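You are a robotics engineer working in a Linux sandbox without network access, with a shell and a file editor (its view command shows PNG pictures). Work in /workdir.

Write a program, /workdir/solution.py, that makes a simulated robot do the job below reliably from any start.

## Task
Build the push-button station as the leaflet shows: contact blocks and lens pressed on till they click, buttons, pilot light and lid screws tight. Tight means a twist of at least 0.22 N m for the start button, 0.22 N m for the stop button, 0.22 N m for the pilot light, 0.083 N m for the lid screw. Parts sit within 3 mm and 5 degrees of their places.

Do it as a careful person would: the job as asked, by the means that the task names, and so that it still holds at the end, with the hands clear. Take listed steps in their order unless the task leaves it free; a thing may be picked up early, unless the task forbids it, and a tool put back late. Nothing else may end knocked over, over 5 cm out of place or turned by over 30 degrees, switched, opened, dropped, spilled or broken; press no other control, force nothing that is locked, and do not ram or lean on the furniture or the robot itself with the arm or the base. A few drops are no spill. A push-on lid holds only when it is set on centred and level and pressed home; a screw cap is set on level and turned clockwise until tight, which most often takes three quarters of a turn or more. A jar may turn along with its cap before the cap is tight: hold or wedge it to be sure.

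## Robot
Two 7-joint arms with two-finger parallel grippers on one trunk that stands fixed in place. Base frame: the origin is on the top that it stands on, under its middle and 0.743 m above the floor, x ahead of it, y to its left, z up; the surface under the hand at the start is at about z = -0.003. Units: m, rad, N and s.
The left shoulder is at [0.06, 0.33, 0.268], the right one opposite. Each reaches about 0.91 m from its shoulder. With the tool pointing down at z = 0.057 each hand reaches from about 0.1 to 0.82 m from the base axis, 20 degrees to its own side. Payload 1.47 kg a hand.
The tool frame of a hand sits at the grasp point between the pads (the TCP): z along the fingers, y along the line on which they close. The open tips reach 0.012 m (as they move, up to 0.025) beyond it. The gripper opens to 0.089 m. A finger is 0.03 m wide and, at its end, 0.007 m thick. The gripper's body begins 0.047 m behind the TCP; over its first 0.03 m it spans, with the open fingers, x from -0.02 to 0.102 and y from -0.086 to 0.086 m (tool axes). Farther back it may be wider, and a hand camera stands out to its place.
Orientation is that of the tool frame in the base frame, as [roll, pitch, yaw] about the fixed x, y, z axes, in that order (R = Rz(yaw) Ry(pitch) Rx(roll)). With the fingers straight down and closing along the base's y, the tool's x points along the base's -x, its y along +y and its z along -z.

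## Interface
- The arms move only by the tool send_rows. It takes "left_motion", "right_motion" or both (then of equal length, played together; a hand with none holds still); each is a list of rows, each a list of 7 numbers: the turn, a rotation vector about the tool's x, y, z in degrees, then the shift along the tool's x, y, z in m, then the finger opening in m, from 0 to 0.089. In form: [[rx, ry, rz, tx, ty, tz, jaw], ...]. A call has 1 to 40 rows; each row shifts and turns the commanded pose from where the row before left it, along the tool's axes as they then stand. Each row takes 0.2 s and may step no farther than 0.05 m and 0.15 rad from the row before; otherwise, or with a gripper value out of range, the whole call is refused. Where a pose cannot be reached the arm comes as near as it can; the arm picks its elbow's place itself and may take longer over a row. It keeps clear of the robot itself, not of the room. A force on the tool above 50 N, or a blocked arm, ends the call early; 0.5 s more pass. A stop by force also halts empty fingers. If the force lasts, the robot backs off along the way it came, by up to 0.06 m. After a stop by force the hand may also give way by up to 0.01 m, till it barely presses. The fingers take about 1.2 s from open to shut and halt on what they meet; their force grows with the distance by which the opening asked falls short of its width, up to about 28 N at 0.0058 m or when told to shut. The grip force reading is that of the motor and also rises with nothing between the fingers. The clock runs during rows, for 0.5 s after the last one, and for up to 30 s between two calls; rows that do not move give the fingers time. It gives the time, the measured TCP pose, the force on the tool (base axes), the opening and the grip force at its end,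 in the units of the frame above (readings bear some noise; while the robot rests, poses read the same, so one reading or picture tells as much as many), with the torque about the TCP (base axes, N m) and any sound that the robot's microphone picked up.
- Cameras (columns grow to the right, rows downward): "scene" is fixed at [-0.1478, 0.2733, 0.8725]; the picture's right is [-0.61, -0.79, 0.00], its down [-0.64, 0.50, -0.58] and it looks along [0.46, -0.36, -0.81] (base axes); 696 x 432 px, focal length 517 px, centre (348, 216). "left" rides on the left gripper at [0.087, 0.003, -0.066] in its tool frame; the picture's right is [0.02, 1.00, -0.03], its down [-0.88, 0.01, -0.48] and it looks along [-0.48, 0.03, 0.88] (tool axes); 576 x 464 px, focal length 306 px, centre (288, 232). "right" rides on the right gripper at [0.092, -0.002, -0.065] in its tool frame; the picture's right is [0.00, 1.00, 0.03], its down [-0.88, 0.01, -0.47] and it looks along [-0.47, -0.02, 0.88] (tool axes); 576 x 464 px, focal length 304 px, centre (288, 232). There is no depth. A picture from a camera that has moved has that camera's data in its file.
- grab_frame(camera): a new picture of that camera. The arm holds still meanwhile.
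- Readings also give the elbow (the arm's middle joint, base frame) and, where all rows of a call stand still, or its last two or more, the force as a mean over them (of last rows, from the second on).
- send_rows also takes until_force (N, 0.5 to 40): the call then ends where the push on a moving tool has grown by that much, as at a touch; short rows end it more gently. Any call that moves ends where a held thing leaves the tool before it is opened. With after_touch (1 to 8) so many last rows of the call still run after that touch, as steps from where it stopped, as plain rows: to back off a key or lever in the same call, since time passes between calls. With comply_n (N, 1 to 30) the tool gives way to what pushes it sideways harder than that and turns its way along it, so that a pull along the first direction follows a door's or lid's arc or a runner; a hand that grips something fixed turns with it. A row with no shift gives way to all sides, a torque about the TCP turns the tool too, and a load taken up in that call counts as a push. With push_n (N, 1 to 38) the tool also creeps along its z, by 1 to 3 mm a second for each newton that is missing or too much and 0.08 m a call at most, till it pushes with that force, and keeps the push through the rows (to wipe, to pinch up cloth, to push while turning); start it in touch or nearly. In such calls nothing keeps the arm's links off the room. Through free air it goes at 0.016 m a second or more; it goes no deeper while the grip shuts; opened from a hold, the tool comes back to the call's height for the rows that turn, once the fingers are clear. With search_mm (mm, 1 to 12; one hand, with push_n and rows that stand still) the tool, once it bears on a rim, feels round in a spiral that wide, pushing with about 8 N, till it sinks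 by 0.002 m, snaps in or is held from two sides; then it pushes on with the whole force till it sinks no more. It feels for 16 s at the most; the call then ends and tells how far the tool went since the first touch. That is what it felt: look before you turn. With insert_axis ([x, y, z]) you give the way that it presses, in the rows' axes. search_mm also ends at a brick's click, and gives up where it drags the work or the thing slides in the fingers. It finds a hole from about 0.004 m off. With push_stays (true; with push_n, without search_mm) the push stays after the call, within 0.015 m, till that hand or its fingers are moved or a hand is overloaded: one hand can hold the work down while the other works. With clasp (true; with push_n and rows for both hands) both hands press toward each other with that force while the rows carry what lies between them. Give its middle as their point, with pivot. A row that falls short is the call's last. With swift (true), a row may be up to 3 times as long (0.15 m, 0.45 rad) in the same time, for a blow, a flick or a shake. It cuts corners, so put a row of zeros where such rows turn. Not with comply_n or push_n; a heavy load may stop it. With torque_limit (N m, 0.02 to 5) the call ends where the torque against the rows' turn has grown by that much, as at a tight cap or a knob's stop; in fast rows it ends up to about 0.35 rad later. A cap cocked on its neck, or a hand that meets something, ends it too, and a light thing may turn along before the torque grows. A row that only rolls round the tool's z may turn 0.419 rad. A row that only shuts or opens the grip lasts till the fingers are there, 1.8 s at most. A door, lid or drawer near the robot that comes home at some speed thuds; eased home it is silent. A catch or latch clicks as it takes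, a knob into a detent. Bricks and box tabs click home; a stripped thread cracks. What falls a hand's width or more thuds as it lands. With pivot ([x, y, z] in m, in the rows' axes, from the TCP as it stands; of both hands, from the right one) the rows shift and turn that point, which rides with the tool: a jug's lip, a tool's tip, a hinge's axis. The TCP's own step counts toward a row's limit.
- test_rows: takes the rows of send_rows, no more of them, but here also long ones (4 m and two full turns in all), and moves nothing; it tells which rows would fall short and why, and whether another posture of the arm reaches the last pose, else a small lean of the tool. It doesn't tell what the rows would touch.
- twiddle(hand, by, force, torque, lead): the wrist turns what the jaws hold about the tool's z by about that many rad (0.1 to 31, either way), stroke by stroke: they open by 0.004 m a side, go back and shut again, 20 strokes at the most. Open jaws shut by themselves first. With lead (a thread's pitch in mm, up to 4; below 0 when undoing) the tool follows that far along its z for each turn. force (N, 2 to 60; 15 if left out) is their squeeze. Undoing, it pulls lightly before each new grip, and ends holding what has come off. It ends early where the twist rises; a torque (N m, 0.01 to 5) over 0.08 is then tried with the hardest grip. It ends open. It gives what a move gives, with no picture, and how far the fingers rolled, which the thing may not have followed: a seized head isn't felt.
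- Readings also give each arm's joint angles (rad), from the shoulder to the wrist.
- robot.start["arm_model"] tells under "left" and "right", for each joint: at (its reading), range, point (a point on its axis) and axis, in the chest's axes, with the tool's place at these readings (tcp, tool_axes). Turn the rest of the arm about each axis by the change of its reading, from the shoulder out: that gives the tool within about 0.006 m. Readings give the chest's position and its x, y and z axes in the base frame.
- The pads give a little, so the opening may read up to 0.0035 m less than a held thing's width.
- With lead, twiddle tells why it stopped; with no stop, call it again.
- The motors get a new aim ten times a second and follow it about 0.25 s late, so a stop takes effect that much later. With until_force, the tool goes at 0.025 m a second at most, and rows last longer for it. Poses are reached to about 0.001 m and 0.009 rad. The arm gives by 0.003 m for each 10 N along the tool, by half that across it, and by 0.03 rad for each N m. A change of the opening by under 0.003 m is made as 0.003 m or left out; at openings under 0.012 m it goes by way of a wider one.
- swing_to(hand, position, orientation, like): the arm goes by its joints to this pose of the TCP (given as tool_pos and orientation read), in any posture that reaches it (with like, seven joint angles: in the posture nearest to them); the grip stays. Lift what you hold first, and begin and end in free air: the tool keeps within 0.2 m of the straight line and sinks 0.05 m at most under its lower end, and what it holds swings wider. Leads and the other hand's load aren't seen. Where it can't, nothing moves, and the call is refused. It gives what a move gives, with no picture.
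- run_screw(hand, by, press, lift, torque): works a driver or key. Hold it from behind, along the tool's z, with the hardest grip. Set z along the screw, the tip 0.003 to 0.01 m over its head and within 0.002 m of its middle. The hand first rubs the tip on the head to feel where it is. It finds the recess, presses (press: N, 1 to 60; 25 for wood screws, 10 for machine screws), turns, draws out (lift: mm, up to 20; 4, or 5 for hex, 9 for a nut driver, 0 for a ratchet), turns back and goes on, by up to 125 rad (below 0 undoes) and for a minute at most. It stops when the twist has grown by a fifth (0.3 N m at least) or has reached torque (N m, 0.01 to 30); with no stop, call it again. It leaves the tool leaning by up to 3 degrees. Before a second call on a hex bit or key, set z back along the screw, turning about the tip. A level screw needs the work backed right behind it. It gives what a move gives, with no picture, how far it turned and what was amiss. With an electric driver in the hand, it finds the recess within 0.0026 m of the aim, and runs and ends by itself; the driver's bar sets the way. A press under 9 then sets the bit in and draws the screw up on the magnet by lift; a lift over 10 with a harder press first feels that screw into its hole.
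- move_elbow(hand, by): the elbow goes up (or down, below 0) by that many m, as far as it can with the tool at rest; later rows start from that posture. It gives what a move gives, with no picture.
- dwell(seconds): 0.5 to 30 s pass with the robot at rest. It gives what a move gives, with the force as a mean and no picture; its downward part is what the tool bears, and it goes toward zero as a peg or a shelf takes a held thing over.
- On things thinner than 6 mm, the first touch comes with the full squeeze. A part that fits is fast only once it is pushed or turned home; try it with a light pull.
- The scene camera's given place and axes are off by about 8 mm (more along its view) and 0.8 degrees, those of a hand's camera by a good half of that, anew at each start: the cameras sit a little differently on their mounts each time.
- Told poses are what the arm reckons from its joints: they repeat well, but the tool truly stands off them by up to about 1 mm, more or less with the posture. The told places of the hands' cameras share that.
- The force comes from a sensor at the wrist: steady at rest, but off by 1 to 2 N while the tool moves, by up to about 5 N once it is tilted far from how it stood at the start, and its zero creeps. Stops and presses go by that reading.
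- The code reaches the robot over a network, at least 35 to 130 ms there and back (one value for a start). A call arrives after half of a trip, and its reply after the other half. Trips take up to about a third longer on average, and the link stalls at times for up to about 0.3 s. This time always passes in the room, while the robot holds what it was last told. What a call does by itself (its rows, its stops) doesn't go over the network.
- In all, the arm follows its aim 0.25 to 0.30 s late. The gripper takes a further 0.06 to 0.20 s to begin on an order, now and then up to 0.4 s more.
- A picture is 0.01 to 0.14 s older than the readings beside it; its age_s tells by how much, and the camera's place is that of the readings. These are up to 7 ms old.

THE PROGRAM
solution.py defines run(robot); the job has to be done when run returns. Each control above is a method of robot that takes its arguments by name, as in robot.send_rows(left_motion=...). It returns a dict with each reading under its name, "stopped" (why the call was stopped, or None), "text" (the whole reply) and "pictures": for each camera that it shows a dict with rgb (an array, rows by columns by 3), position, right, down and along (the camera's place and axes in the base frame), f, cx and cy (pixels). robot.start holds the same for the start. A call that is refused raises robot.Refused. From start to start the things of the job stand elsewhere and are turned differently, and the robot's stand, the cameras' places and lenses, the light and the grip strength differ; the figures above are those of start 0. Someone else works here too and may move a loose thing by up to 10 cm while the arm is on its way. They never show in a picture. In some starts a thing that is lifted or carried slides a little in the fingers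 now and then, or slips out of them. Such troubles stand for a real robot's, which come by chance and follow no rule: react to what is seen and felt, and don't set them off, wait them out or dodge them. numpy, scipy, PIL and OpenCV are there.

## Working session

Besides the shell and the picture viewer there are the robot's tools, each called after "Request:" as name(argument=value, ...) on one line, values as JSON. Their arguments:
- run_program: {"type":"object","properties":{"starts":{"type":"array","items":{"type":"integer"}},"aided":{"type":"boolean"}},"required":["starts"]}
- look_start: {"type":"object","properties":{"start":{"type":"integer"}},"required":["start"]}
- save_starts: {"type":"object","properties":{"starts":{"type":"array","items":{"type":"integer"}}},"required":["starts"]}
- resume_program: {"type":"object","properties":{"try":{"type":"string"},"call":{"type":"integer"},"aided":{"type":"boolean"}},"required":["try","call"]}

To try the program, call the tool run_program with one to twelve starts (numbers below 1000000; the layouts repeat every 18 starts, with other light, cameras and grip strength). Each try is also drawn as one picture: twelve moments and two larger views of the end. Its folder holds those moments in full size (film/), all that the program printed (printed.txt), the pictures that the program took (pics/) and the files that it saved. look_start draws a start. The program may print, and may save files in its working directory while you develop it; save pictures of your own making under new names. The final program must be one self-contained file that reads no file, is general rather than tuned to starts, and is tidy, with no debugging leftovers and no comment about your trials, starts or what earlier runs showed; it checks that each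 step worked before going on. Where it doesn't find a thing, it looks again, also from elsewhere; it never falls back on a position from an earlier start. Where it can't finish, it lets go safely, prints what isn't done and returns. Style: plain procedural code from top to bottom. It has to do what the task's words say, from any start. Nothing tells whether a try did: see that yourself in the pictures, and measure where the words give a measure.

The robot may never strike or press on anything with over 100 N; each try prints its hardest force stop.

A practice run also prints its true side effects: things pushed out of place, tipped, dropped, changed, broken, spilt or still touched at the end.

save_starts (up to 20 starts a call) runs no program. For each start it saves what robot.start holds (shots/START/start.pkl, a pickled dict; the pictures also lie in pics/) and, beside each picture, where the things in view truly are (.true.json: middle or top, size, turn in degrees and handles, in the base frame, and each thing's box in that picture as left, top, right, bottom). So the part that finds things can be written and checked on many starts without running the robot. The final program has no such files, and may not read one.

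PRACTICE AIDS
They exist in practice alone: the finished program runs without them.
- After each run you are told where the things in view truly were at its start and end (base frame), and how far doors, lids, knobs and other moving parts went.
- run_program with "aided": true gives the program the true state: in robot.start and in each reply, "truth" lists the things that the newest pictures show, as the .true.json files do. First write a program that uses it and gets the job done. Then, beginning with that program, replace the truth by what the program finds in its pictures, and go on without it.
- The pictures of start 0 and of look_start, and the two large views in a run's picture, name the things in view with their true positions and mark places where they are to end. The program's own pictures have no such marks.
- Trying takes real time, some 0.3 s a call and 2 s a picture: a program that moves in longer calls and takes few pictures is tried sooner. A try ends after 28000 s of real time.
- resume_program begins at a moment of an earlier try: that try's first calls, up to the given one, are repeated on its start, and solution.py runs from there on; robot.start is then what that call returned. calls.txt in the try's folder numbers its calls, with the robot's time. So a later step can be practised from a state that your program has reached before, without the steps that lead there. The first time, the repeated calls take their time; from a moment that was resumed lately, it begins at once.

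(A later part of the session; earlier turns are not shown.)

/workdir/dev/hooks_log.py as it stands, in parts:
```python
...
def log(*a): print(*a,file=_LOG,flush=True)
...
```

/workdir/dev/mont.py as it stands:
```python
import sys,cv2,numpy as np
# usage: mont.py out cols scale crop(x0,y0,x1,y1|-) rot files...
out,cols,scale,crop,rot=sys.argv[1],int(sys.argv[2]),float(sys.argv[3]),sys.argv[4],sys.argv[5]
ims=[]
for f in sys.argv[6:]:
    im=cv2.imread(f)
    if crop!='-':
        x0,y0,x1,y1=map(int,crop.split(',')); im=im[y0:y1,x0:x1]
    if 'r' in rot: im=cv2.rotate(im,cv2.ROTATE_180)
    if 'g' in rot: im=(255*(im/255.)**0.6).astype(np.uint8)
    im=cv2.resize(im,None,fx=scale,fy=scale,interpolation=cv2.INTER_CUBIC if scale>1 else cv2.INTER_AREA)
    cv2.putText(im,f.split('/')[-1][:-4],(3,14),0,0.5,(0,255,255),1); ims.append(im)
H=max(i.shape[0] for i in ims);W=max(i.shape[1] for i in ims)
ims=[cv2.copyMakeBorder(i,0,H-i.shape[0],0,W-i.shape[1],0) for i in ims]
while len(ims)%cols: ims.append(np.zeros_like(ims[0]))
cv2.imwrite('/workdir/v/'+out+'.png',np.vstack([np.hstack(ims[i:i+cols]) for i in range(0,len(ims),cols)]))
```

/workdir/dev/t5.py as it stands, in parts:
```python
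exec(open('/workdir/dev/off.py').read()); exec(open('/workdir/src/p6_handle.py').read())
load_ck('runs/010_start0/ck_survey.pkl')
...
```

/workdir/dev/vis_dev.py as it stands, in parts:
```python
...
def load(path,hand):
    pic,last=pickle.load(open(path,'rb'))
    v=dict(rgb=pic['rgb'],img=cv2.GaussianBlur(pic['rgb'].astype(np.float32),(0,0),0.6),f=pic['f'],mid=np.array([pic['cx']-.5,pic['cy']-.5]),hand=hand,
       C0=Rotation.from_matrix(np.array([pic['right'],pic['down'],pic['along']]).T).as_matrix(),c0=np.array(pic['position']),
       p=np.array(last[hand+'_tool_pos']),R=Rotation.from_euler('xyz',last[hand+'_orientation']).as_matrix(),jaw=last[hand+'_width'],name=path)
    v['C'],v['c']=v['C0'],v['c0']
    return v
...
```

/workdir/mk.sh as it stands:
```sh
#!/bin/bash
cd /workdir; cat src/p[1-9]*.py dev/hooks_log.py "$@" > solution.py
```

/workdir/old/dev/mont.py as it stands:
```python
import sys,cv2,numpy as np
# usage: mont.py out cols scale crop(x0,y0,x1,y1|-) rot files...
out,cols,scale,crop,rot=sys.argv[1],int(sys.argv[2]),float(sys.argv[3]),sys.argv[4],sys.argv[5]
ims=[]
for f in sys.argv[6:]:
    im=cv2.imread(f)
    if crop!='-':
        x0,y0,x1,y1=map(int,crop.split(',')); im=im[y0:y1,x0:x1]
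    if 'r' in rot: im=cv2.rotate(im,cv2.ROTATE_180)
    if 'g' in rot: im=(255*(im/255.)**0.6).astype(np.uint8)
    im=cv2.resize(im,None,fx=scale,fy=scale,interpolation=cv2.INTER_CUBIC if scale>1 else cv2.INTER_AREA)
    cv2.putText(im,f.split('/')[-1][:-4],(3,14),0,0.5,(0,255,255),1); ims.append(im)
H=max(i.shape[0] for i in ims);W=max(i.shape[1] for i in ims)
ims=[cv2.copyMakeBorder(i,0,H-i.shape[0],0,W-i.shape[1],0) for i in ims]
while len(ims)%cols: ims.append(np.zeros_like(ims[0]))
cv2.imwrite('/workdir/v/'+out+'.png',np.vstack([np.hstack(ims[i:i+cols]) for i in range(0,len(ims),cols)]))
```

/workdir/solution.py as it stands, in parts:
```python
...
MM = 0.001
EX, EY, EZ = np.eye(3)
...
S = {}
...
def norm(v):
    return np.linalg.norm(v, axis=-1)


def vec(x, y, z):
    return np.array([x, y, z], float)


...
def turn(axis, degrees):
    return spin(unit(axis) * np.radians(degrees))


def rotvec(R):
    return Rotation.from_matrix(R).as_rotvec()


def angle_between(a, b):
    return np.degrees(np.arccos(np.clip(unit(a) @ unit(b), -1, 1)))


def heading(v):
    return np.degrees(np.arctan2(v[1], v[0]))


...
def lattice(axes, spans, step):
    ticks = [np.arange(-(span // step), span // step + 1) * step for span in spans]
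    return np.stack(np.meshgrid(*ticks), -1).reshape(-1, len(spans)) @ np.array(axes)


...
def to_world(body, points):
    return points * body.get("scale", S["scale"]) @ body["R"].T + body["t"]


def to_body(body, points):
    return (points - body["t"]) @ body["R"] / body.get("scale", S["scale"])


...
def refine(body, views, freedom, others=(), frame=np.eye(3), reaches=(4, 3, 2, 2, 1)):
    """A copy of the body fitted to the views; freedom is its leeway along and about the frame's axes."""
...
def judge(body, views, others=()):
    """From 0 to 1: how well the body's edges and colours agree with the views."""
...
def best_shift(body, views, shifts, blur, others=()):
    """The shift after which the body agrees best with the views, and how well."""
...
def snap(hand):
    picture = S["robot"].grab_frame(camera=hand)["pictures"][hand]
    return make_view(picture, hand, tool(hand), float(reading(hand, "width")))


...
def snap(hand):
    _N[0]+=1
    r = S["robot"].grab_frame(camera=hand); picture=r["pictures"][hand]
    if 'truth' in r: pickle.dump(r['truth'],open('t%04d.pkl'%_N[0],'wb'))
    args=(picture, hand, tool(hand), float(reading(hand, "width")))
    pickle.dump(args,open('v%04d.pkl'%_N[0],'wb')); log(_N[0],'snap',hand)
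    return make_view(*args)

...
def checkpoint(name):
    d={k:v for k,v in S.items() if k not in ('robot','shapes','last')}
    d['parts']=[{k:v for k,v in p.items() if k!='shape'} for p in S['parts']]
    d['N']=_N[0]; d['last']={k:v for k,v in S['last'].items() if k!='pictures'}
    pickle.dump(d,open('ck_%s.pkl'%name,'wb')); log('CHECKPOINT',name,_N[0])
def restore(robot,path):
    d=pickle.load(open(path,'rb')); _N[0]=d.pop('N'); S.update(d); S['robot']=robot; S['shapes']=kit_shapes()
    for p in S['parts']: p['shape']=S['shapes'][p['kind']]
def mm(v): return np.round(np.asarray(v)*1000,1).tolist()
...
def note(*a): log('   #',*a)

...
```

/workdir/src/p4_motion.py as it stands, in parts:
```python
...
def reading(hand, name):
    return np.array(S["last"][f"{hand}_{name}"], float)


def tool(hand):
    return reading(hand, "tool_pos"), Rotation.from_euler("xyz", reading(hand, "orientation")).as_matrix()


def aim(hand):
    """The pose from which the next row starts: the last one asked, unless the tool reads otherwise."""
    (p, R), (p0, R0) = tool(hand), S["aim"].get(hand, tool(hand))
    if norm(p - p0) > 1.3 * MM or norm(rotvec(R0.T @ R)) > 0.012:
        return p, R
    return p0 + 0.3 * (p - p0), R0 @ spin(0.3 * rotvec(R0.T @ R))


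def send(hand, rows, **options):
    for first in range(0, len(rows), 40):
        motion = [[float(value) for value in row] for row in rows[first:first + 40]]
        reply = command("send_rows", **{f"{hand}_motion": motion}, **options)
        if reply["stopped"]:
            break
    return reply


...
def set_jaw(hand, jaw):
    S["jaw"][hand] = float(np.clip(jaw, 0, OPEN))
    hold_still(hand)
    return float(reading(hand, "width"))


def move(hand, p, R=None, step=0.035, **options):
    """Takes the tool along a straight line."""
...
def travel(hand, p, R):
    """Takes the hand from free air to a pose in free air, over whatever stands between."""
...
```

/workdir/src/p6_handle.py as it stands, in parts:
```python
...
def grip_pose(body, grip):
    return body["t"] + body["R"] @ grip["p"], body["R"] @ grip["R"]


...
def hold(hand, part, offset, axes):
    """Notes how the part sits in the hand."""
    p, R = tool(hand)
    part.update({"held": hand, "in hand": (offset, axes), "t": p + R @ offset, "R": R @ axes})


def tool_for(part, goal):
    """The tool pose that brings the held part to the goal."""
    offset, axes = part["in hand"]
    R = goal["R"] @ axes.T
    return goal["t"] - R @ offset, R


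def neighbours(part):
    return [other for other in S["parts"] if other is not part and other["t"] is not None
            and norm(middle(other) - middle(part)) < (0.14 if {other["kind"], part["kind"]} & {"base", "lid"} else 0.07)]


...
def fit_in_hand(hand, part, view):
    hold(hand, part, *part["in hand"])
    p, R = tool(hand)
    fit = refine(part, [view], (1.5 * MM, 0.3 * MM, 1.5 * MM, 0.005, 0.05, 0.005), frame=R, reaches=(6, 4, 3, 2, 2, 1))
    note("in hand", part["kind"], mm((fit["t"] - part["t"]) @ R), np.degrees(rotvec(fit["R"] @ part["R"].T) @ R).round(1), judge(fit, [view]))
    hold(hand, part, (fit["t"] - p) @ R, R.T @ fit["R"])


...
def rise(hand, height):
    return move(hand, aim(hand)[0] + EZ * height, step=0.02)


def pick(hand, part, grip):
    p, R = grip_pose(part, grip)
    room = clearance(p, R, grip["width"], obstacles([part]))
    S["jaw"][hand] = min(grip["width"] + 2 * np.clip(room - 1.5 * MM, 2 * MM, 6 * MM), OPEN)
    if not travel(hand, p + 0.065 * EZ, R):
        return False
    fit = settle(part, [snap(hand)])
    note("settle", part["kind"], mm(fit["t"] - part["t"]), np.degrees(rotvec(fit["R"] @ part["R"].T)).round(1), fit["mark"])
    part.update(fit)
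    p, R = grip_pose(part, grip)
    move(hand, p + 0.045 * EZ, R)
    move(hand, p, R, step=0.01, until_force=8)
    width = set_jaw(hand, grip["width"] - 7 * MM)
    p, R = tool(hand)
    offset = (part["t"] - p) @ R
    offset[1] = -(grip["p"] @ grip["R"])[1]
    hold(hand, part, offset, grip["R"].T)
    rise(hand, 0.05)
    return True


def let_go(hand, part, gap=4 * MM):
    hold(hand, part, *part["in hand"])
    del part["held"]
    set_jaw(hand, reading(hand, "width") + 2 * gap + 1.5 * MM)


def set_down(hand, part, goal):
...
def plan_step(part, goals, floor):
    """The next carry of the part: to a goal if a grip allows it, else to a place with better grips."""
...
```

```bash
cd /workdir && cat > lg.sh <<'EOF'
#!/bin/bash
# compact log view: lg.sh run [from] [to]
sed -n "${2:-1},${3:-\$}p" /workdir/runs/$1/log.txt | sed -E "s/send_rows/sr/; s/'until_force'/uf/; s/\{\} //; s/ q \[[^]]*\]//; s/np.float64//g; s/\{'position[^}]*\} //; s/, /,/g" | cut -c1-${W:-230}
EOF
chmod +x lg.sh; ./lg.sh 012_start0; ls runs/012_start0/pics; python dev/mont.py a 3 1 - g runs/012_start0/pics/*right.png
```

```text
   # plan green block 1.99 right False [-23.9,0.0,25.6] lean 24 [544.0,-568.0,-2.5] 0.3
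59 97.2 swing_to l 0 [118.4,665.1,348.5] F [0.1,-0.1,0.0] T [0.02,0.02,0.02] w 0.0884 g 0.0
60 100.3 swing_to r 0 [380.5,-302.7,186.6] F [0.4,0.2,0.0] T [-0.03,0.06,0.01] w 0.0888 g 0.0
61 101.4 sr r 3 [380.4,-302.9,91.4] F [0.1,0.7,0.2] T [-0.1,0.02,0.04] w 0.0472 g 0.0
62 snap right
   # settle green block [-0.8,0.8,-0.6] [-0.  -0.  -0.2] 0.6540537207895462
63 102.3 sr r 1 [379.9,-302.2,71.3] F [0.3,0.1,0.4] T [-0.02,0.02,0.0] w 0.0472 g 0.1
64 104.7 sr r 5 {uf: 8} [380.4,-302.4,26.6] F [0.2,0.3,0.2] T [-0.05,0.02,0.02] w 0.0472 g 0.0
65 106.6 sr r 1 [380.3,-302.5,26.5] F [0.1,0.3,0.2] T [-0.03,0.02,0.01] w 0.0352 g 27.4
66 107.9 sr r 3 [380.5,-302.2,76.6] F [0.3,0.1,-0.3] T [-0.01,0.06,0.0] w 0.0352 g 27.6
67 110.0 sr r 7 [379.0,-301.8,317.2] F [0.3,-0.1,-0.2] T [0.01,0.05,-0.01] w 0.0352 g 27.6
68 113.8 swing_to r 0 [531.8,-589.2,317.4] F [0.1,0.3,0.3] T [-0.08,0.05,0.0] w 0.0352 g 27.1
69 115.9 sr r 8 [532.2,-588.9,63.6] F [0.3,0.2,0.2] T [-0.07,0.04,0.02] w 0.0352 g 27.2
70 snap right
   # in hand green block [-0.1,-0.0,-0.2] [-0.1  0.   0.1] 0.58140116622856
71 118.1 sr r 4 {uf: 8.0} [532.2,-588.8,26.5] F [0.4,0.5,0.2] T [-0.07,0.06,0.03] w 0.0352 g 27.1
72 120.0 sr r 7 {uf: 4.0} [532.2,-588.5,22.2] F [-0.5,0.7,3.0] T [-0.01,0.07,-0.01] w 0.0352 g 27.0
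73 121.2 sr r 1 [532.0,-588.8,20.2] F [0.2,0.0,0.1] T [-0.02,0.03,0.03] w 0.044 g 0.1
74 122.4 sr r 3 [531.0,-588.7,80.4] F [0.4,0.5,0.3] T [-0.08,0.06,0.03] w 0.044 g 0.1
   # plan green block 2.18 right True [0.0,4.0,45.1] lean 0 [350.8,-41.6,0.9] 0.1
75 124.2 sr r 5 [530.3,-588.4,247.4] F [0.2,0.6,0.1] T [-0.05,0.02,-0.01] w 0.0232 g 0.1
76 127.5 swing_to r 0 [540.1,-565.8,247.2] F [0.2,0.4,-0.1] T [-0.07,0.04,0.0] w 0.0232 g 0.0
77 129.0 sr r 5 [541.0,-565.8,106.9] F [0.5,-0.1,0.2] T [0.01,0.06,0.0] w 0.0232 g 0.1
78 snap right
   # settle green block [-0.9,-0.8,-0.0] [-0.  0. -0.] 0.7799864311194307
79 130.1 sr r 1 [539.8,-566.3,86.4] F [0.4,0.2,0.0] T [-0.04,0.06,0.0] w 0.0232 g 0.1
80 132.4 sr r 5 {uf: 8} [540.2,-566.4,41.3] F [0.3,0.5,0.1] T [-0.08,0.05,0.0] w 0.0232 g 0.1
81 133.8 sr r 1 [539.9,-566.9,41.4] F [0.4,0.4,-0.1] T [-0.05,0.08,0.0] w 0.0112 g 17.0
82 135.0 sr r 3 [539.4,-566.7,92.2] F [0.0,0.7,-0.3] T [-0.1,0.01,-0.01] w 0.0112 g 17.6
83 137.5 sr r 9 [538.9,-567.0,386.2] F [0.3,0.2,-0.8] T [-0.04,0.05,0.0] w 0.0112 g 17.6
84 139.6 swing_to r 0 [346.1,-40.5,386.2] F [0.3,0.4,-0.2] T [-0.06,0.05,-0.01] w 0.0112 g 18.1
85 141.9 sr r 9 [347.3,-41.2,100.0] F [0.5,0.2,-0.1] T [-0.04,0.09,0.0] w 0.0112 g 17.5
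86 snap right
   # in hand green block [1.5,-0.0,-0.5] [-0.   1.2 -0. ] 0.338673154467628
   # base [-0.2,-1.1,-0.1] [-0.1   0.04  0.05] 0.43404278591932005
87 144.4 sr r 5 {uf: 8} [346.5,-42.1,54.6] F [0.0,0.3,-0.2] T [-0.05,0.02,0.01] w 0.0112 g 17.2
88 snap right
   # in hand green block [-0.3,-0.2,-0.2] [-0.  -0.6 -0. ] 0.2908842242017091
   # base [0.3,0.1,0.5] [-0.03 -0.01  0.2 ] 0.40234651136958144
89 145.3 sr r 1 [345.9,-42.6,53.8] F [0.4,0.5,-0.1] T [-0.08,0.07,0.0] w 0.0112 g 17.1
CHECKPOINT over 89
90 146.1 sr r 1 [345.9,-42.5,54.0] F [0.4,0.0,0.1] T [0.0,0.07,0.0] w 0.0112 g 17.0
   # 12.0 [-64.6,3.8,12.8]
91 146.9 sr r 1 [346.7,-41.6,51.7] F [0.3,0.2,-0.1] T [-0.06,0.06,0.0] w 0.0112 g 17.3
   # 10.5 [-65.6,4.4,10.4]
92 147.7 sr r 1 [346.6,-42.1,50.7] F [0.3,0.5,-0.1] T [-0.04,0.05,0.0] w 0.0112 g 17.6
   # 9.0 [-64.8,4.3,9.3]
93 148.4 sr r 1 [346.6,-42.1,49.2] F [0.1,0.6,0.2] T [-0.09,0.04,0.0] w 0.0112 g 17.3
   # 7.5 [-64.7,4.4,7.8]
94 149.2 sr r 1 [346.2,-41.1,49.2] F [0.3,-0.5,4.0] T [-0.14,0.03,0.0] w 0.0112 g 17.3
   # 6.0 [-65.7,3.9,7.8]
95 150.0 sr r 1 [346.6,-40.9,49.0] F [-1.8,-1.4,10.3] T [-0.18,0.07,0.01] w 0.0112 g 17.4
   # 4.5 [-66.4,4.6,7.6]
96 150.8 sr r 1 [347.1,-41.0,48.8] F [-4.3,-1.1,18.1] T [-0.15,0.13,-0.03] w 0.0112 g 17.1
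   # 3.0 [-66.5,4.8,7.4]
97 151.5 sr r 1 [347.0,-40.8,46.8] F [-5.4,-1.3,25.9] T [-0.13,0.17,0.01] w 0.0112 g 18.0 heard: snap
   # 1.5 [-66.4,4.6,5.3]
98 152.3 sr r 1 [347.7,-40.8,42.7] F [-4.5,-0.6,26.3] T [-0.15,0.1,-0.01] w 0.0112 g 18.0
   # 0.0 [-66.5,5.3,1.1]
99 153.1 sr r 1 [347.7,-40.8,40.9] F [-1.5,1.2,26.0] T [-0.11,0.09,-0.02] w 0.0112 g 18.0
   # -1.5 [-66.6,5.5,-0.7]
100 153.8 sr r 1 [347.4,-40.9,39.8] F [1.3,2.3,25.7] T [-0.04,0.03,-0.01] w 0.0112 g 17.9
   # -3.0 [-66.5,5.4,-1.8]
101 154.6 sr r 1 [347.8,-41.0,37.9] F [2.7,4.0,26.1] T [0.06,0.03,-0.02] w 0.0112 g 18.2
   # -4.5 [-66.4,5.7,-3.8]
102 snap right
103 156.4 sr r 1 [347.7,-41.1,37.5] F [0.2,0.4,-0.1] T [-0.07,0.04,-0.01] w 0.0164 g 0.1
104 157.6 sr r 3 [339.8,-48.5,71.5] F [0.2,0.0,0.2] T [0.0,0.06,0.01] w 0.0164 g 0.1
105 snap right
073_left.json
073_left.png
078_right.json
078_right.png
088_right.json
088_right.png
098_right.json
098_right.png
107_right.json
107_right.png
110_right.json
110_right.png
125_right.json
125_right.png
128_right.json
128_right.png
```

View /workdir/v/a.png

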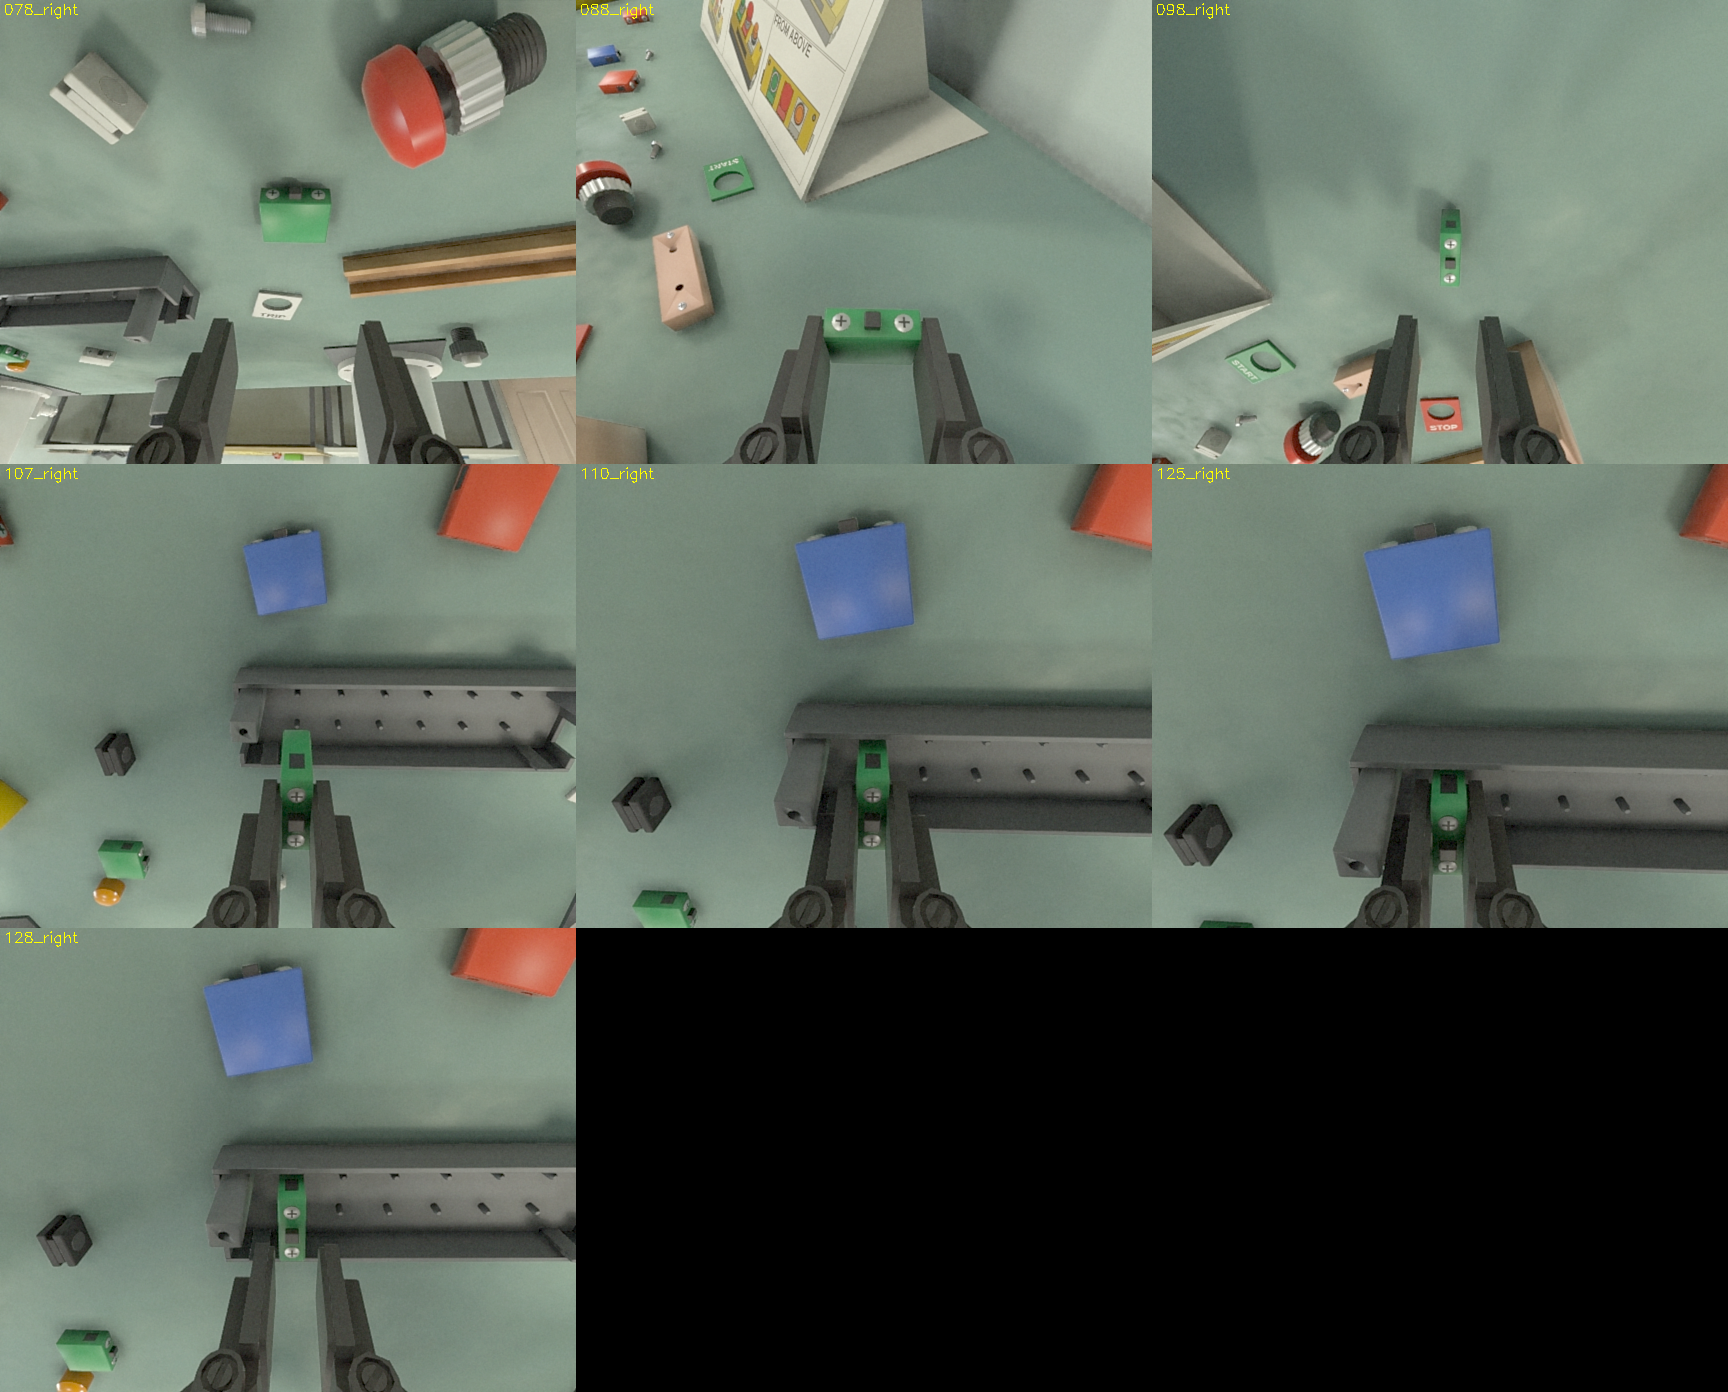

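```bash
cd /workdir
python - <<'EOF'
p=open('/workdir/src/p4_motion.py').read()
p=p.replace('''    """The pose from which the next row starts: the last one asked, unless the tool reads otherwise."""
    (p, R), (p0, R0) = tool(hand), S["aim"].get(hand, tool(hand))
''','''    """The pose from which the next row starts: the last one asked, unless the free tool reads otherwise."""
    (p, R), (p0, R0) = tool(hand), S["aim"].get(hand, tool(hand))
    if norm(reading(hand, "force")) > 2.5:
        return p0, R0
''')
p=p.replace('''        if reply["stopped"]:
            break
    return reply
''','''        if reply["stopped"] or "push_n" in options:
            S["aim"].pop(hand, None)
        if reply["stopped"]:
            break
    return reply
''')
open('/workdir/src/p4_motion.py','w').write(p)
p=open('/workdir/src/p6_handle.py').read()
p=p.replace('set_jaw(hand, grip["width"] - 7 * MM)','set_jaw(hand, 0)')
open('/workdir/src/p6_handle.py','w').write(p)
EOF
cat > dev/e6.py <<'EOF'

def seat(part,x,y,z,yaw=0):
    base=S['parts'][0]
    return {"kind":part['kind'],"shape":part['shape'],"t":to_world(base,vec(x,y,z)*MM),"R":base['R']@turn(EZ,yaw),"yaw":yaw}
def bring(part,goals,floor):
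    for k in range(4):
        t=time.process_time()
        (cost,hand,grip,goal),last=plan_step(part,goals,floor)
        note('plan',part['kind'],round(cost,2),hand,last,mm(grip['p']),'lean',round(angle_between(grip_pose(part,grip)[1][:,2],-EZ)),mm(goal['t']),round(time.process_time()-t,1))
        pick(hand,part,grip)
        if last: return hand,goal
        set_down(hand,part,goal)
def fit_station(view,held):
    base,lid=S['parts'][:2]; main=lid if 'seat' in lid else base
    others=[p for p in S['parts'] if p is not main and p is not base and ('seat' in p or p is held) and (main is base or p is held or p['seat'][2]>50)]
    b=dict(main); b['t']=b['t']+best_shift(b,[view],lattice([EX,EY],[4*MM]*2,0.8*MM),1.5,others)[0]
    fit=refine(b,[view],(0.003,0.003,0.0005,0.001,0.001,0.02),others,reaches=(6,4,3,2,2,1))
    note('station',mm(fit['t']-main['t']),np.degrees(rotvec(fit['R']@main['R'].T)).round(2),judge(fit,[view],others))
    base['R']=turn(EZ,heading(fit['R'][:,0])); base['t']=fit['t']-(EZ*24.1*MM*S['scale'] if main is lid else 0)
    for p in S['parts']:
        if 'seat' in p: s=seat(p,*p['seat']); p['t'],p['R']=s['t'],s['R']
def where(hand,part):
    hold(hand,part,*part['in hand']); return mm(to_body(S['parts'][0],part['t']))
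def over(part,x,y,z,yaws,floor,high,low):
    hand,goal=bring(part,[seat(part,x,y,z,k) for k in yaws],(EZ,floor*MM*S['scale'])); yaw=goal['yaw']
    travel(hand,*tool_for(part,seat(part,x,y,high,yaw)))
    view=snap(hand); fit_in_hand(hand,part,view); fit_station(view,part)
    move(hand,*tool_for(part,seat(part,x,y,low+3,yaw)),step=0.01,until_force=8)
    return hand,yaw
def finish(hand,part,s):
    let_go(hand,part,0.002); rise(hand,0.06); part['seat']=s; view=snap(hand); fit_station(view,None)
    fit=refine(part,[view],(0.002,0.002,0.002,0.03,0.03,0.03),neighbours(part))
    note('placed',mm(to_body(S['parts'][0],fit['t'])),judge(fit,[view],neighbours(part)))
def run(robot):
    restore(robot,'/workdir/runs/011_start0/ck_survey.pkl')
    for i,part in enumerate(S['parts'][2:8]):
        x=26*i-65
        hand,yaw=over(part,x,4,3.6,(0,180),20,60,11)
        r=move(hand,*tool_for(part,seat(part,x,4,2,yaw)),step=MM,until_force=5); note(where(hand,part))
        r=move(hand,*tool_for(part,seat(part,x,4,-16,yaw)),step=2*MM,until_force=36); note(where(hand,part),[k for k in r if 'left' not in k and 'right' not in k])
        finish(hand,part,(x,4,3.6,yaw))
    checkpoint('blocks')
EOF
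./mk.sh dev/e6.py
```

```text
(no output)
```

Request:
resume_program(try="011_start0", call=58, aided=true)

```text
start 0: the program ran to its end; ended at 494 s after 255 calls; force stops 0; side effects: none; picture: runs/013_start0/film.png
truly, at the start (base frame, m): button box base middle [0.339, -0.104, 0.024], turned -98.0 degrees; cable grommet middle [0.334, 0.081, 0.006], turned -97.0 degrees; blanking grommet middle [0.457, -0.252, 0.006], turned -76.0 degrees; button box lid middle [0.373, 0.236, 0.015], turned -158.0 degrees; green legend plate middle [0.515, -0.371, -0.001], turned 177.0 degrees; red legend plate middle [0.384, -0.471, -0.001], turned -113.0 degrees; white legend plate middle [0.262, -0.249, -0.001], turned -119.0 degrees; green contact block middle [0.375, -0.3, 0.003], turned 163.0 degrees; green contact block middle [0.223, 0.121, 0.003], turned 79.0 degrees; red contact block middle [0.477, 0.1, 0.003], turned 89.0 degrees; red contact block middle [0.445, -0.141, 0.003], turned 160.0 degrees; white contact block middle [0.186, 0.012, 0.003], turned 127.0 degrees; blue contact block middle [0.429, -0.046, 0.003], turned -178.0 degrees; start button middle [0.209, -0.556, 0.013], turned -30.0 degrees; stop button middle [0.431, -0.365, 0.014], turned -80.0 degrees; pilot light middle [0.159, -0.406, 0.013], turned 155.0 degrees
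truly, at the end (base frame, m): button box base middle [0.345, -0.112, 0.024], turned -98.0 degrees; cable grommet middle [0.334, 0.081, 0.006], turned -97.0 degrees; blanking grommet middle [0.457, -0.252, 0.006], turned -76.0 degrees; button box lid middle [0.373, 0.236, 0.015], turned -158.0 degrees; green legend plate middle [0.515, -0.371, -0.001], turned 177.0 degrees; red legend plate middle [0.384, -0.471, -0.001], turned -113.0 degrees; white legend plate middle [0.262, -0.249, -0.001], turned -119.0 degrees; green contact block middle [0.357, -0.049, 0.019], turned -98.0 degrees; green contact block middle [0.225, 0.053, 0.003], turned 43.0 degrees; red contact block middle [0.335, -0.15, 0.014], turned 163.0 degrees; red contact block middle [0.224, -0.089, 0.003], turned 43.0 degrees; white contact block middle [0.345, -0.16, 0.021], turned -17.0 degrees; blue contact block middle [0.33, -0.183, 0.025], turned -102.0 degrees; start button middle [0.209, -0.556, 0.013], turned -30.0 degrees; stop button middle [0.431, -0.365, 0.014], turned -80.0 degrees; pilot light middle [0.159, -0.406, 0.013], turned 155.0 degrees
```

```bash
cd /workdir; ./lg.sh 013_start0 | grep -E "#|stop|heard|uf: (5|36)|REF|CHECK"
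```

```text
   # plan green block 1.99 right False [-23.9,0.0,25.6] lean 24 [544.0,-568.0,-2.5] 0.3
   # settle green block [-0.6,0.4,-0.6] [-0.  -0.  -0.1] 0.6575946025562271
   # in hand green block [-0.4,-0.1,-0.2] [-0.1  0.   0. ] 0.5600364897750566
72 121.5 sr r 7 {uf: 4.0} [532.0,-588.3,22.5] F [0.4,0.6,0.9] T [-0.03,0.06,0.04] w 0.0352 g 27.3 stopped in row 7 (right hand): the force on the tool changed by as much as was asked; the commanded pose now lies on the row's line,
   # plan green block 2.2 right True [0.0,4.0,44.5] lean 0 [350.8,-41.6,0.9] 0.1
   # settle green block [-0.5,-0.7,0.0] [-0.  -0.  -0.1] 0.7937621990030199
   # in hand green block [0.3,0.4,-0.0] [0.  1.1 0.1] 0.48033914585241605
   # station [-0.3,-1.5,0.1] [-0.   -0.01 -0.13] 0.41483222579412354
88 148.8 sr r 12 {uf: 5} [347.7,-42.4,46.4] F [0.0,0.6,0.7] T [-0.09,0.02,0.01] w 0.0112 g 27.5 stopped in row 12 (right hand): the force on the tool changed by as much as was asked; the commanded pose now lies on the row's line,a
   # [-64.7,4.6,4.4]
89 151.4 sr r 10 {uf: 36} [349.9,-39.5,45.0] F [-0.1,0.0,1.0] T [-0.08,0.04,-0.01] w 0.0112 g 27.3 heard: snap stopped in row 10 (right hand): the force on the tool changed by as much as was asked; the commanded pose now lies on t
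   # [-68.5,6.8,3.0] ['stopped','text','clock','chest position','chest axes','heard','truth','pictures']
   # station [3.8,2.7,0.2] [-0.02  0.   -0.06] 0.41830122551000876
   # placed [-65.3,4.2,4.3] 0.7042658303624736
   # plan green block 0.88 right False [-21.2,0.0,31.4] lean 56 [230.0,-82.0,-3.2] 0.8
   # settle green block [-0.8,-1.5,-0.7] [ 0.  -0.  -0.2] 0.750268177409644
102 swing_to REFUSED it found no way there; nothing moved
104 swing_to REFUSED it found no way there; nothing moved
   # plan green block 0.87 right False [-21.9,0.0,32.4] lean 56 [230.0,-82.0,-3.2] 0.8
   # settle green block [5.0,5.0,0.0] [-0. -0. -0.] 0.04182506767602181
113 swing_to REFUSED it found no way there; nothing moved
115 swing_to REFUSED it found no way there; nothing moved
   # plan green block 0.86 right False [-21.9,0.0,32.4] lean 56 [230.0,-82.0,-3.2] 0.8
   # settle green block [-5.4,-4.7,0.0] [ 0.  -0.   2.1] 0.0
   # in hand green block [0.0,-0.0,0.1] [ 0. -0. -0.] 0.0
   # plan green block 4.23 right True [0.0,0.0,44.5] lean 0 [350.9,-65.5,1.2] 0.3
   # settle green block [-4.9,-4.1,0.0] [ 0.  -0.   0.3] 0.0
   # in hand green block [0.1,-0.0,-0.1] [-0.  -0.1 -0. ] 0.0
   # station [-0.2,-0.2,-0.3] [-0.   -0.01 -0.03] 0.4674283340526708
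141 226.5 sr r 12 {uf: 5} [349.5,-65.1,43.6] F [-0.1,0.5,0.0] T [-0.08,0.0,0.0] w 0.0 g 23.1
   # [-39.5,3.7,1.5]
142 228.9 sr r 9 {uf: 36} [350.8,-63.8,31.8] F [-2.1,-1.4,12.5] T [-0.08,0.11,0.0] w 0.0 g 22.5
   # [-41.2,4.8,-10.6] ['stopped','text','clock','chest position','chest axes','truth','pictures']
   # station [1.5,3.1,0.1] [-0.   -0.01 -0.03] 0.42016765794470357
   # placed [-39.3,4.1,3.7] 0.02088087934495842
   # plan red block 5.17 left False [-19.6,0.0,16.0] lean 0 [233.2,-101.7,2.3] 5.5
   # settle red block [0.4,1.3,0.3] [0.  0.  0.1] 0.6824243765556806
   # in hand red block [-0.7,0.0,0.4] [-0.   0.4  0. ] 0.5730158372018184
160 263.1 sr l 6 {uf: 4.0} [230.6,-86.4,22.7] F [0.0,0.5,0.7] T [-0.07,0.01,0.01] w 0.0352 g 27.7 stopped in row 5 (left hand): the force on the tool changed by as much as was asked; the commanded pose now lies on the row's line,a
   # plan red block 1.12 left False [-21.9,0.0,32.4] lean 56 [244.0,90.0,-2.5] 1.0
   # settle red block [0.1,-0.1,0.1] [-0.  -0.   0.1] 0.7075407250189113
172 swing_to REFUSED it found no way there; nothing moved
174 swing_to REFUSED it found no way there; nothing moved
176 swing_to REFUSED it found no way there; nothing moved
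   # plan red block 1.11 left False [-21.8,0.0,32.4] lean 56 [244.0,90.0,-2.5] 1.3
   # settle red block [-6.6,-5.4,-0.0] [-0.  -0.  -3.6] 0.04006319542803778
181 290.4 sr l 5 {uf: 8} [222.5,-76.3,33.5] F [0.4,-0.7,1.1] T [0.03,0.07,-0.05] w 0.0472 g 0.1 stopped in row 5 (left hand): the force on the tool changed by as much as was asked; the commanded pose now lies on the row's line,as 
183 293.1 sr l 3 [221.9,-75.1,66.7] F [0.1,-0.4,0.2] T [0.04,0.01,-0.01] w 0.0 g 20.0 stopped in row 3 (left hand): the held thing left the tool; the commanded pose is now the measured one
   # in hand red block [0.3,-0.0,0.2] [-0. -0.  0.] 0.0
188 302.6 sr l 4 {uf: 8.0} [243.6,59.0,36.9] F [-0.1,0.2,1.3] T [-0.06,0.01,0.0] w 0.0 g 19.9 stopped in row 4 (left hand): the force on the tool changed by as much as was asked; the commanded pose now lies on the row's line,as fa
   # plan red block 4.17 left True [0.0,0.0,44.5] lean 0 [348.5,-87.5,1.1] 0.3
   # settle red block [-4.5,-7.1,-0.0] [0.  0.  1.8] 0.0
   # in hand red block [0.8,-0.0,0.3] [-0.   0.3 -0. ] 0.0
   # station [0.5,1.5,-0.2] [-0.   -0.    0.17] 0.545500670169821
202 323.9 sr l 12 {uf: 5} [348.0,-86.1,44.7] F [0.1,0.1,0.0] T [-0.01,0.02,0.0] w 0.0 g 22.5
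   # [-12.7,3.8,2.2]
203 326.3 sr l 9 {uf: 36} [348.5,-87.6,31.8] F [-0.9,1.8,8.7] T [0.04,0.03,-0.01] w 0.0 g 22.4
   # [-11.2,5.0,-11.0] ['stopped','text','clock','chest position','chest axes','truth','pictures']
   # station [1.1,-1.0,-0.1] [-0.01 -0.    0.03] 0.5456554284710619
   # placed [-13.0,3.3,4.2] 0.01991190847765189
   # plan red block 1.2 left False [-20.3,0.0,30.2] lean 64 [232.0,-82.0,-2.5] 1.7
   # settle red block [1.0,-0.0,0.2] [ 0. -0. -1.] 0.6060270176642223
   # in hand red block [-0.5,-0.0,0.6] [ 0.   0.3 -0. ] 0.6343647290856755
219 351.2 sr l 4 {uf: 8.0} [232.0,-103.2,38.5] F [-0.4,0.2,0.9] T [-0.02,-0.02,0.0] w 0.0352 g 28.1 stopped in row 4 (left hand): the force on the tool changed by as much as was asked; the commanded pose now lies on the row's line
   # plan red block 3.93 left True [0.0,0.0,44.5] lean 0 [346.5,-112.0,0.8] 0.4
   # settle red block [-5.1,-0.8,0.0] [-0.   0.   0.2] 0.3198652370828003
   # in hand red block [-0.7,0.2,-0.8] [-0.  -2.3  0. ] 0.17939942205185938
   # station [0.1,0.0,0.4] [-0.01 -0.   -0.03] 0.5625310878268265
231 368.2 sr l 12 {uf: 5} [346.0,-111.8,53.6] F [0.1,0.2,0.8] T [0.0,0.02,0.0] w 0.0112 g 27.2 stopped in row 5 (left hand): the force on the tool changed by as much as was asked; the commanded pose now lies on the row's line,as f
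   # [13.2,4.3,12.3]
232 371.8 sr l 14 {uf: 36} [353.5,-116.1,49.5] F [0.1,0.4,1.8] T [-0.01,-0.04,-0.01] w 0.0112 g 28.2 stopped in row 14 (left hand): the force on the tool changed by as much as was asked; the commanded pose now lies on the row's li
   # [16.7,13.8,8.1] ['stopped','text','clock','chest position','chest axes','truth','pictures']
   # station [-3.3,-3.0,0.0] [-0.  -0.   0.6] 0.45020205201976504
   # placed [13.0,2.4,4.8] 0.015877218652804885
   # plan white block 1.39 left False [-24.1,0.0,27.6] lean 32 [148.0,-48.0,-2.5] 1.0
   # settle white block [-0.1,1.4,-0.1] [-0.  -0.  -0.6] 0.6227193034019008
   # in hand white block [0.2,0.2,0.3] [0.  0.2 0.1] 0.7719331947828133
248 393.6 sr l 6 {uf: 4.0} [172.7,-48.0,25.0] F [1.4,-0.2,0.8] T [0.01,0.11,-0.06] w 0.0352 g 28.1 stopped in row 6 (left hand): the force on the tool changed by as much as was asked; the commanded pose now lies on the row's line,
   # plan white block 3.93 left True [0.0,0.0,44.5] lean 0 [340.0,-140.0,1.2] 0.3
   # settle white block [0.2,-0.2,0.0] [-0.  -0.   0.1] 0.6331492943032737
   # in hand white block [2.2,-0.1,-0.2] [ 0.   2.2 -0. ] 0.3441390648864571
   # station [0.0,0.1,-0.2] [ 0.01 -0.   -0.08] 0.47899726298615086
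263 413.5 sr l 5 {uf: 8} [339.9,-139.1,67.7] F [0.0,0.1,0.1] T [-0.01,-0.01,-0.01] w 0.0112 g 28.1 stopped in row 5 (left hand): the force on the tool changed by as much as was asked; the commanded pose now lies on the row's line,
264 415.2 sr l 24 {uf: 5} [340.4,-140.3,67.0] F [0.3,0.3,0.8] T [0.02,0.06,-0.02] w 0.0112 g 28.1 stopped in row 6 (left hand): the force on the tool changed by as much as was asked; the commanded pose now lies on the row's line,a
   # [39.5,5.1,25.3]
265 418.6 sr l 21 {uf: 36} [342.9,-144.4,65.5] F [-0.1,0.8,0.8] T [0.0,0.04,-0.02] w 0.0116 g 27.9 stopped in row 14 (left hand): the force on the tool changed by as much as was asked; the commanded pose now lies on the row's line
   # [43.7,8.1,23.8] ['stopped','text','clock','chest position','chest axes','truth','pictures']
   # station [2.7,1.6,0.0] [0.   0.   0.07] 0.17823516194448993
   # placed [39.0,4.3,3.2] 0.0803925600261192
   # plan blue block 2.98 left False [-20.0,0.0,16.0] lean 0 [472.6,-80.0,3.0] 4.5
   # settle blue block [0.9,1.4,0.5] [0. 0. 0.] 0.6109875844510162
   # in hand blue block [-0.3,0.0,0.8] [ 0.   1.6 -0. ] 0.6509018639663544
280 441.2 sr l 6 {uf: 4.0} [475.5,-64.3,31.7] F [0.2,0.1,0.5] T [-0.02,0.01,-0.01] w 0.0352 g 27.6 stopped in row 5 (left hand): the force on the tool changed by as much as was asked; the commanded pose now lies on the row's line,
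   # plan blue block 1.52 left False [-21.9,0.0,32.4] lean 56 [218.0,-70.0,-2.5] 1.9
   # settle blue block [-3.7,-2.6,0.0] [-0.  0. -0.] 0.5763790783086821
   # in hand blue block [1.2,0.2,-0.3] [ 0.  -1.5 -0. ] 0.4254173694893859
295 468.6 sr l 4 {uf: 8.0} [218.6,-91.1,41.9] F [0.0,0.6,1.2] T [-0.05,0.02,0.01] w 0.0369 g 28.4 stopped in row 4 (left hand): the force on the tool changed by as much as was asked; the commanded pose now lies on the row's line,a
   # plan blue block 3.94 left True [0.0,0.0,44.5] lean 0 [339.4,-163.4,1.0] 0.3
   # settle blue block [-5.3,-5.1,0.0] [-0.   0.  -2.6] 0.16688989474909385
   # in hand blue block [-1.3,-0.2,-0.6] [ 0.  -2.7 -0.1] 0.15441433490270148
   # station [0.1,2.0,-0.2] [-0.    0.    0.04] 0.23571303194802165
308 485.8 sr l 5 {uf: 8} [338.5,-162.5,69.7] F [0.2,0.3,1.2] T [-0.01,0.02,-0.01] w 0.0112 g 28.4 stopped in row 5 (left hand): the force on the tool changed by as much as was asked; the commanded pose now lies on the row's line,a
309 487.5 sr l 27 {uf: 5} [338.7,-162.5,69.6] F [0.2,-0.3,1.0] T [0.04,0.03,-0.01] w 0.0112 g 27.8 stopped in row 5 (left hand): the force on the tool changed by as much as was asked; the commanded pose now lies on the row's line,
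   # [66.1,3.9,28.7]
310 491.3 sr l 22 {uf: 36} [337.9,-176.4,68.0] F [0.2,1.2,1.8] T [0.03,0.02,0.0] w 0.0112 g 28.3 stopped in row 17 (left hand): the force on the tool changed by as much as was asked; the commanded pose now lies on the row's line,a
   # [81.4,5.7,27.1] ['stopped','text','clock','chest position','chest axes','truth','pictures']
   # station [2.5,-0.8,-0.1] [-0.    0.   -0.46] 0.20779033878983727
   # placed [64.9,3.8,3.7] 0.0
CHECKPOINT blocks 313
```

```bash
cd /workdir && grep -E "^(88|89|90|91|100|101|102|103|104) " runs/013_start0/log.txt | cut -c1-700; ls -l --time-style=full-iso runs/013_start0/pics/*.png | awk '{print $7,$9}' | cut -c1-8,19- | head -12
```

```text
88 148.8 send_rows r 12 {'until_force': 5} [347.7, -42.4, 46.4] F [0.0, 0.6, 0.7] T [-0.09, 0.02, 0.01] w 0.0112 g 27.5 q [0.7, 0.1, 0.1, 2.5, 0.0, 0.5, 0.9] stopped in row 12 (right hand): the force on the tool changed by as much as was asked; the commanded pose now lies on the row's line, as far along as the tool got
89 151.4 send_rows r 10 {'until_force': 36} [349.9, -39.5, 45.0] F [-0.1, 0.0, 1.0] T [-0.08, 0.04, -0.01] w 0.0112 g 27.3 q [0.7, 0.2, 0.1, 2.5, 0.0, 0.5, 0.9] heard: snap stopped in row 10 (right hand): the force on the tool changed by as much as was asked; the commanded pose now lies on the row's line, as far along as the tool got
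90 152.9 send_rows r 1 {} [349.9, -39.5, 45.0] F [0.1, 0.2, 0.1] T [-0.02, 0.03, 0.01] w 0.0164 g 0.1 q [0.7, 0.2, 0.1, 2.5, 0.0, 0.5, 0.9]
91 154.1 send_rows r 3 {} [349.5, -39.7, 104.8] F [0.3, 0.3, -0.3] T [-0.05, 0.06, 0.0] w 0.0164 g 0.0 q [0.7, -0.0, 0.1, 2.4, 0.0, 0.7, 0.9]
100 165.8 send_rows r 3 {} [219.5, 106.2, 73.5] F [0.3, 0.4, 0.2] T [-0.09, 0.04, 0.02] w 0.0352 g 27.8 q [1.0, 0.5, 0.0, 2.8, -0.3, -1.1, -0.1]
101 167.9 send_rows r 7 {} [220.3, 105.7, 317.5] F [-0.2, 0.2, 0.4] T [-0.1, 0.02, -0.02] w 0.0352 g 28.0 q [1.0, -0.3, -0.1, 2.4, -1.9, -0.4, 1.6]
102 swing_to REFUSED it found no way there; nothing moved
103 168.9 send_rows r 2 {} [219.4, 106.1, 386.1] F [0.0, 0.7, 0.5] T [-0.13, 0.02, -0.01] w 0.0352 g 28.6 q [0.7, -0.3, 0.1, 2.1, -2.3, -0.6, 2.1]
104 swing_to REFUSED it found no way there; nothing moved
00:00:00 runs/013_start0/pics/074_left.png
00:00:00 runs/013_start0/pics/079_right.png
00:00:00 runs/013_start0/pics/089_right.png
00:00:00 runs/013_start0/pics/099_right.png
00:00:00 runs/013_start0/pics/108_right.png
00:00:00 runs/013_start0/pics/116_right.png
00:00:00 runs/013_start0/pics/120_right.png
00:00:00 runs/013_start0/pics/133_right.png
00:00:00 runs/013_start0/pics/145_right.png
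00:00:00 runs/013_start0/pics/154_right.png
00:00:00 runs/013_start0/pics/162_right.png
00:00:00 runs/013_start0/pics/169_right.png
```

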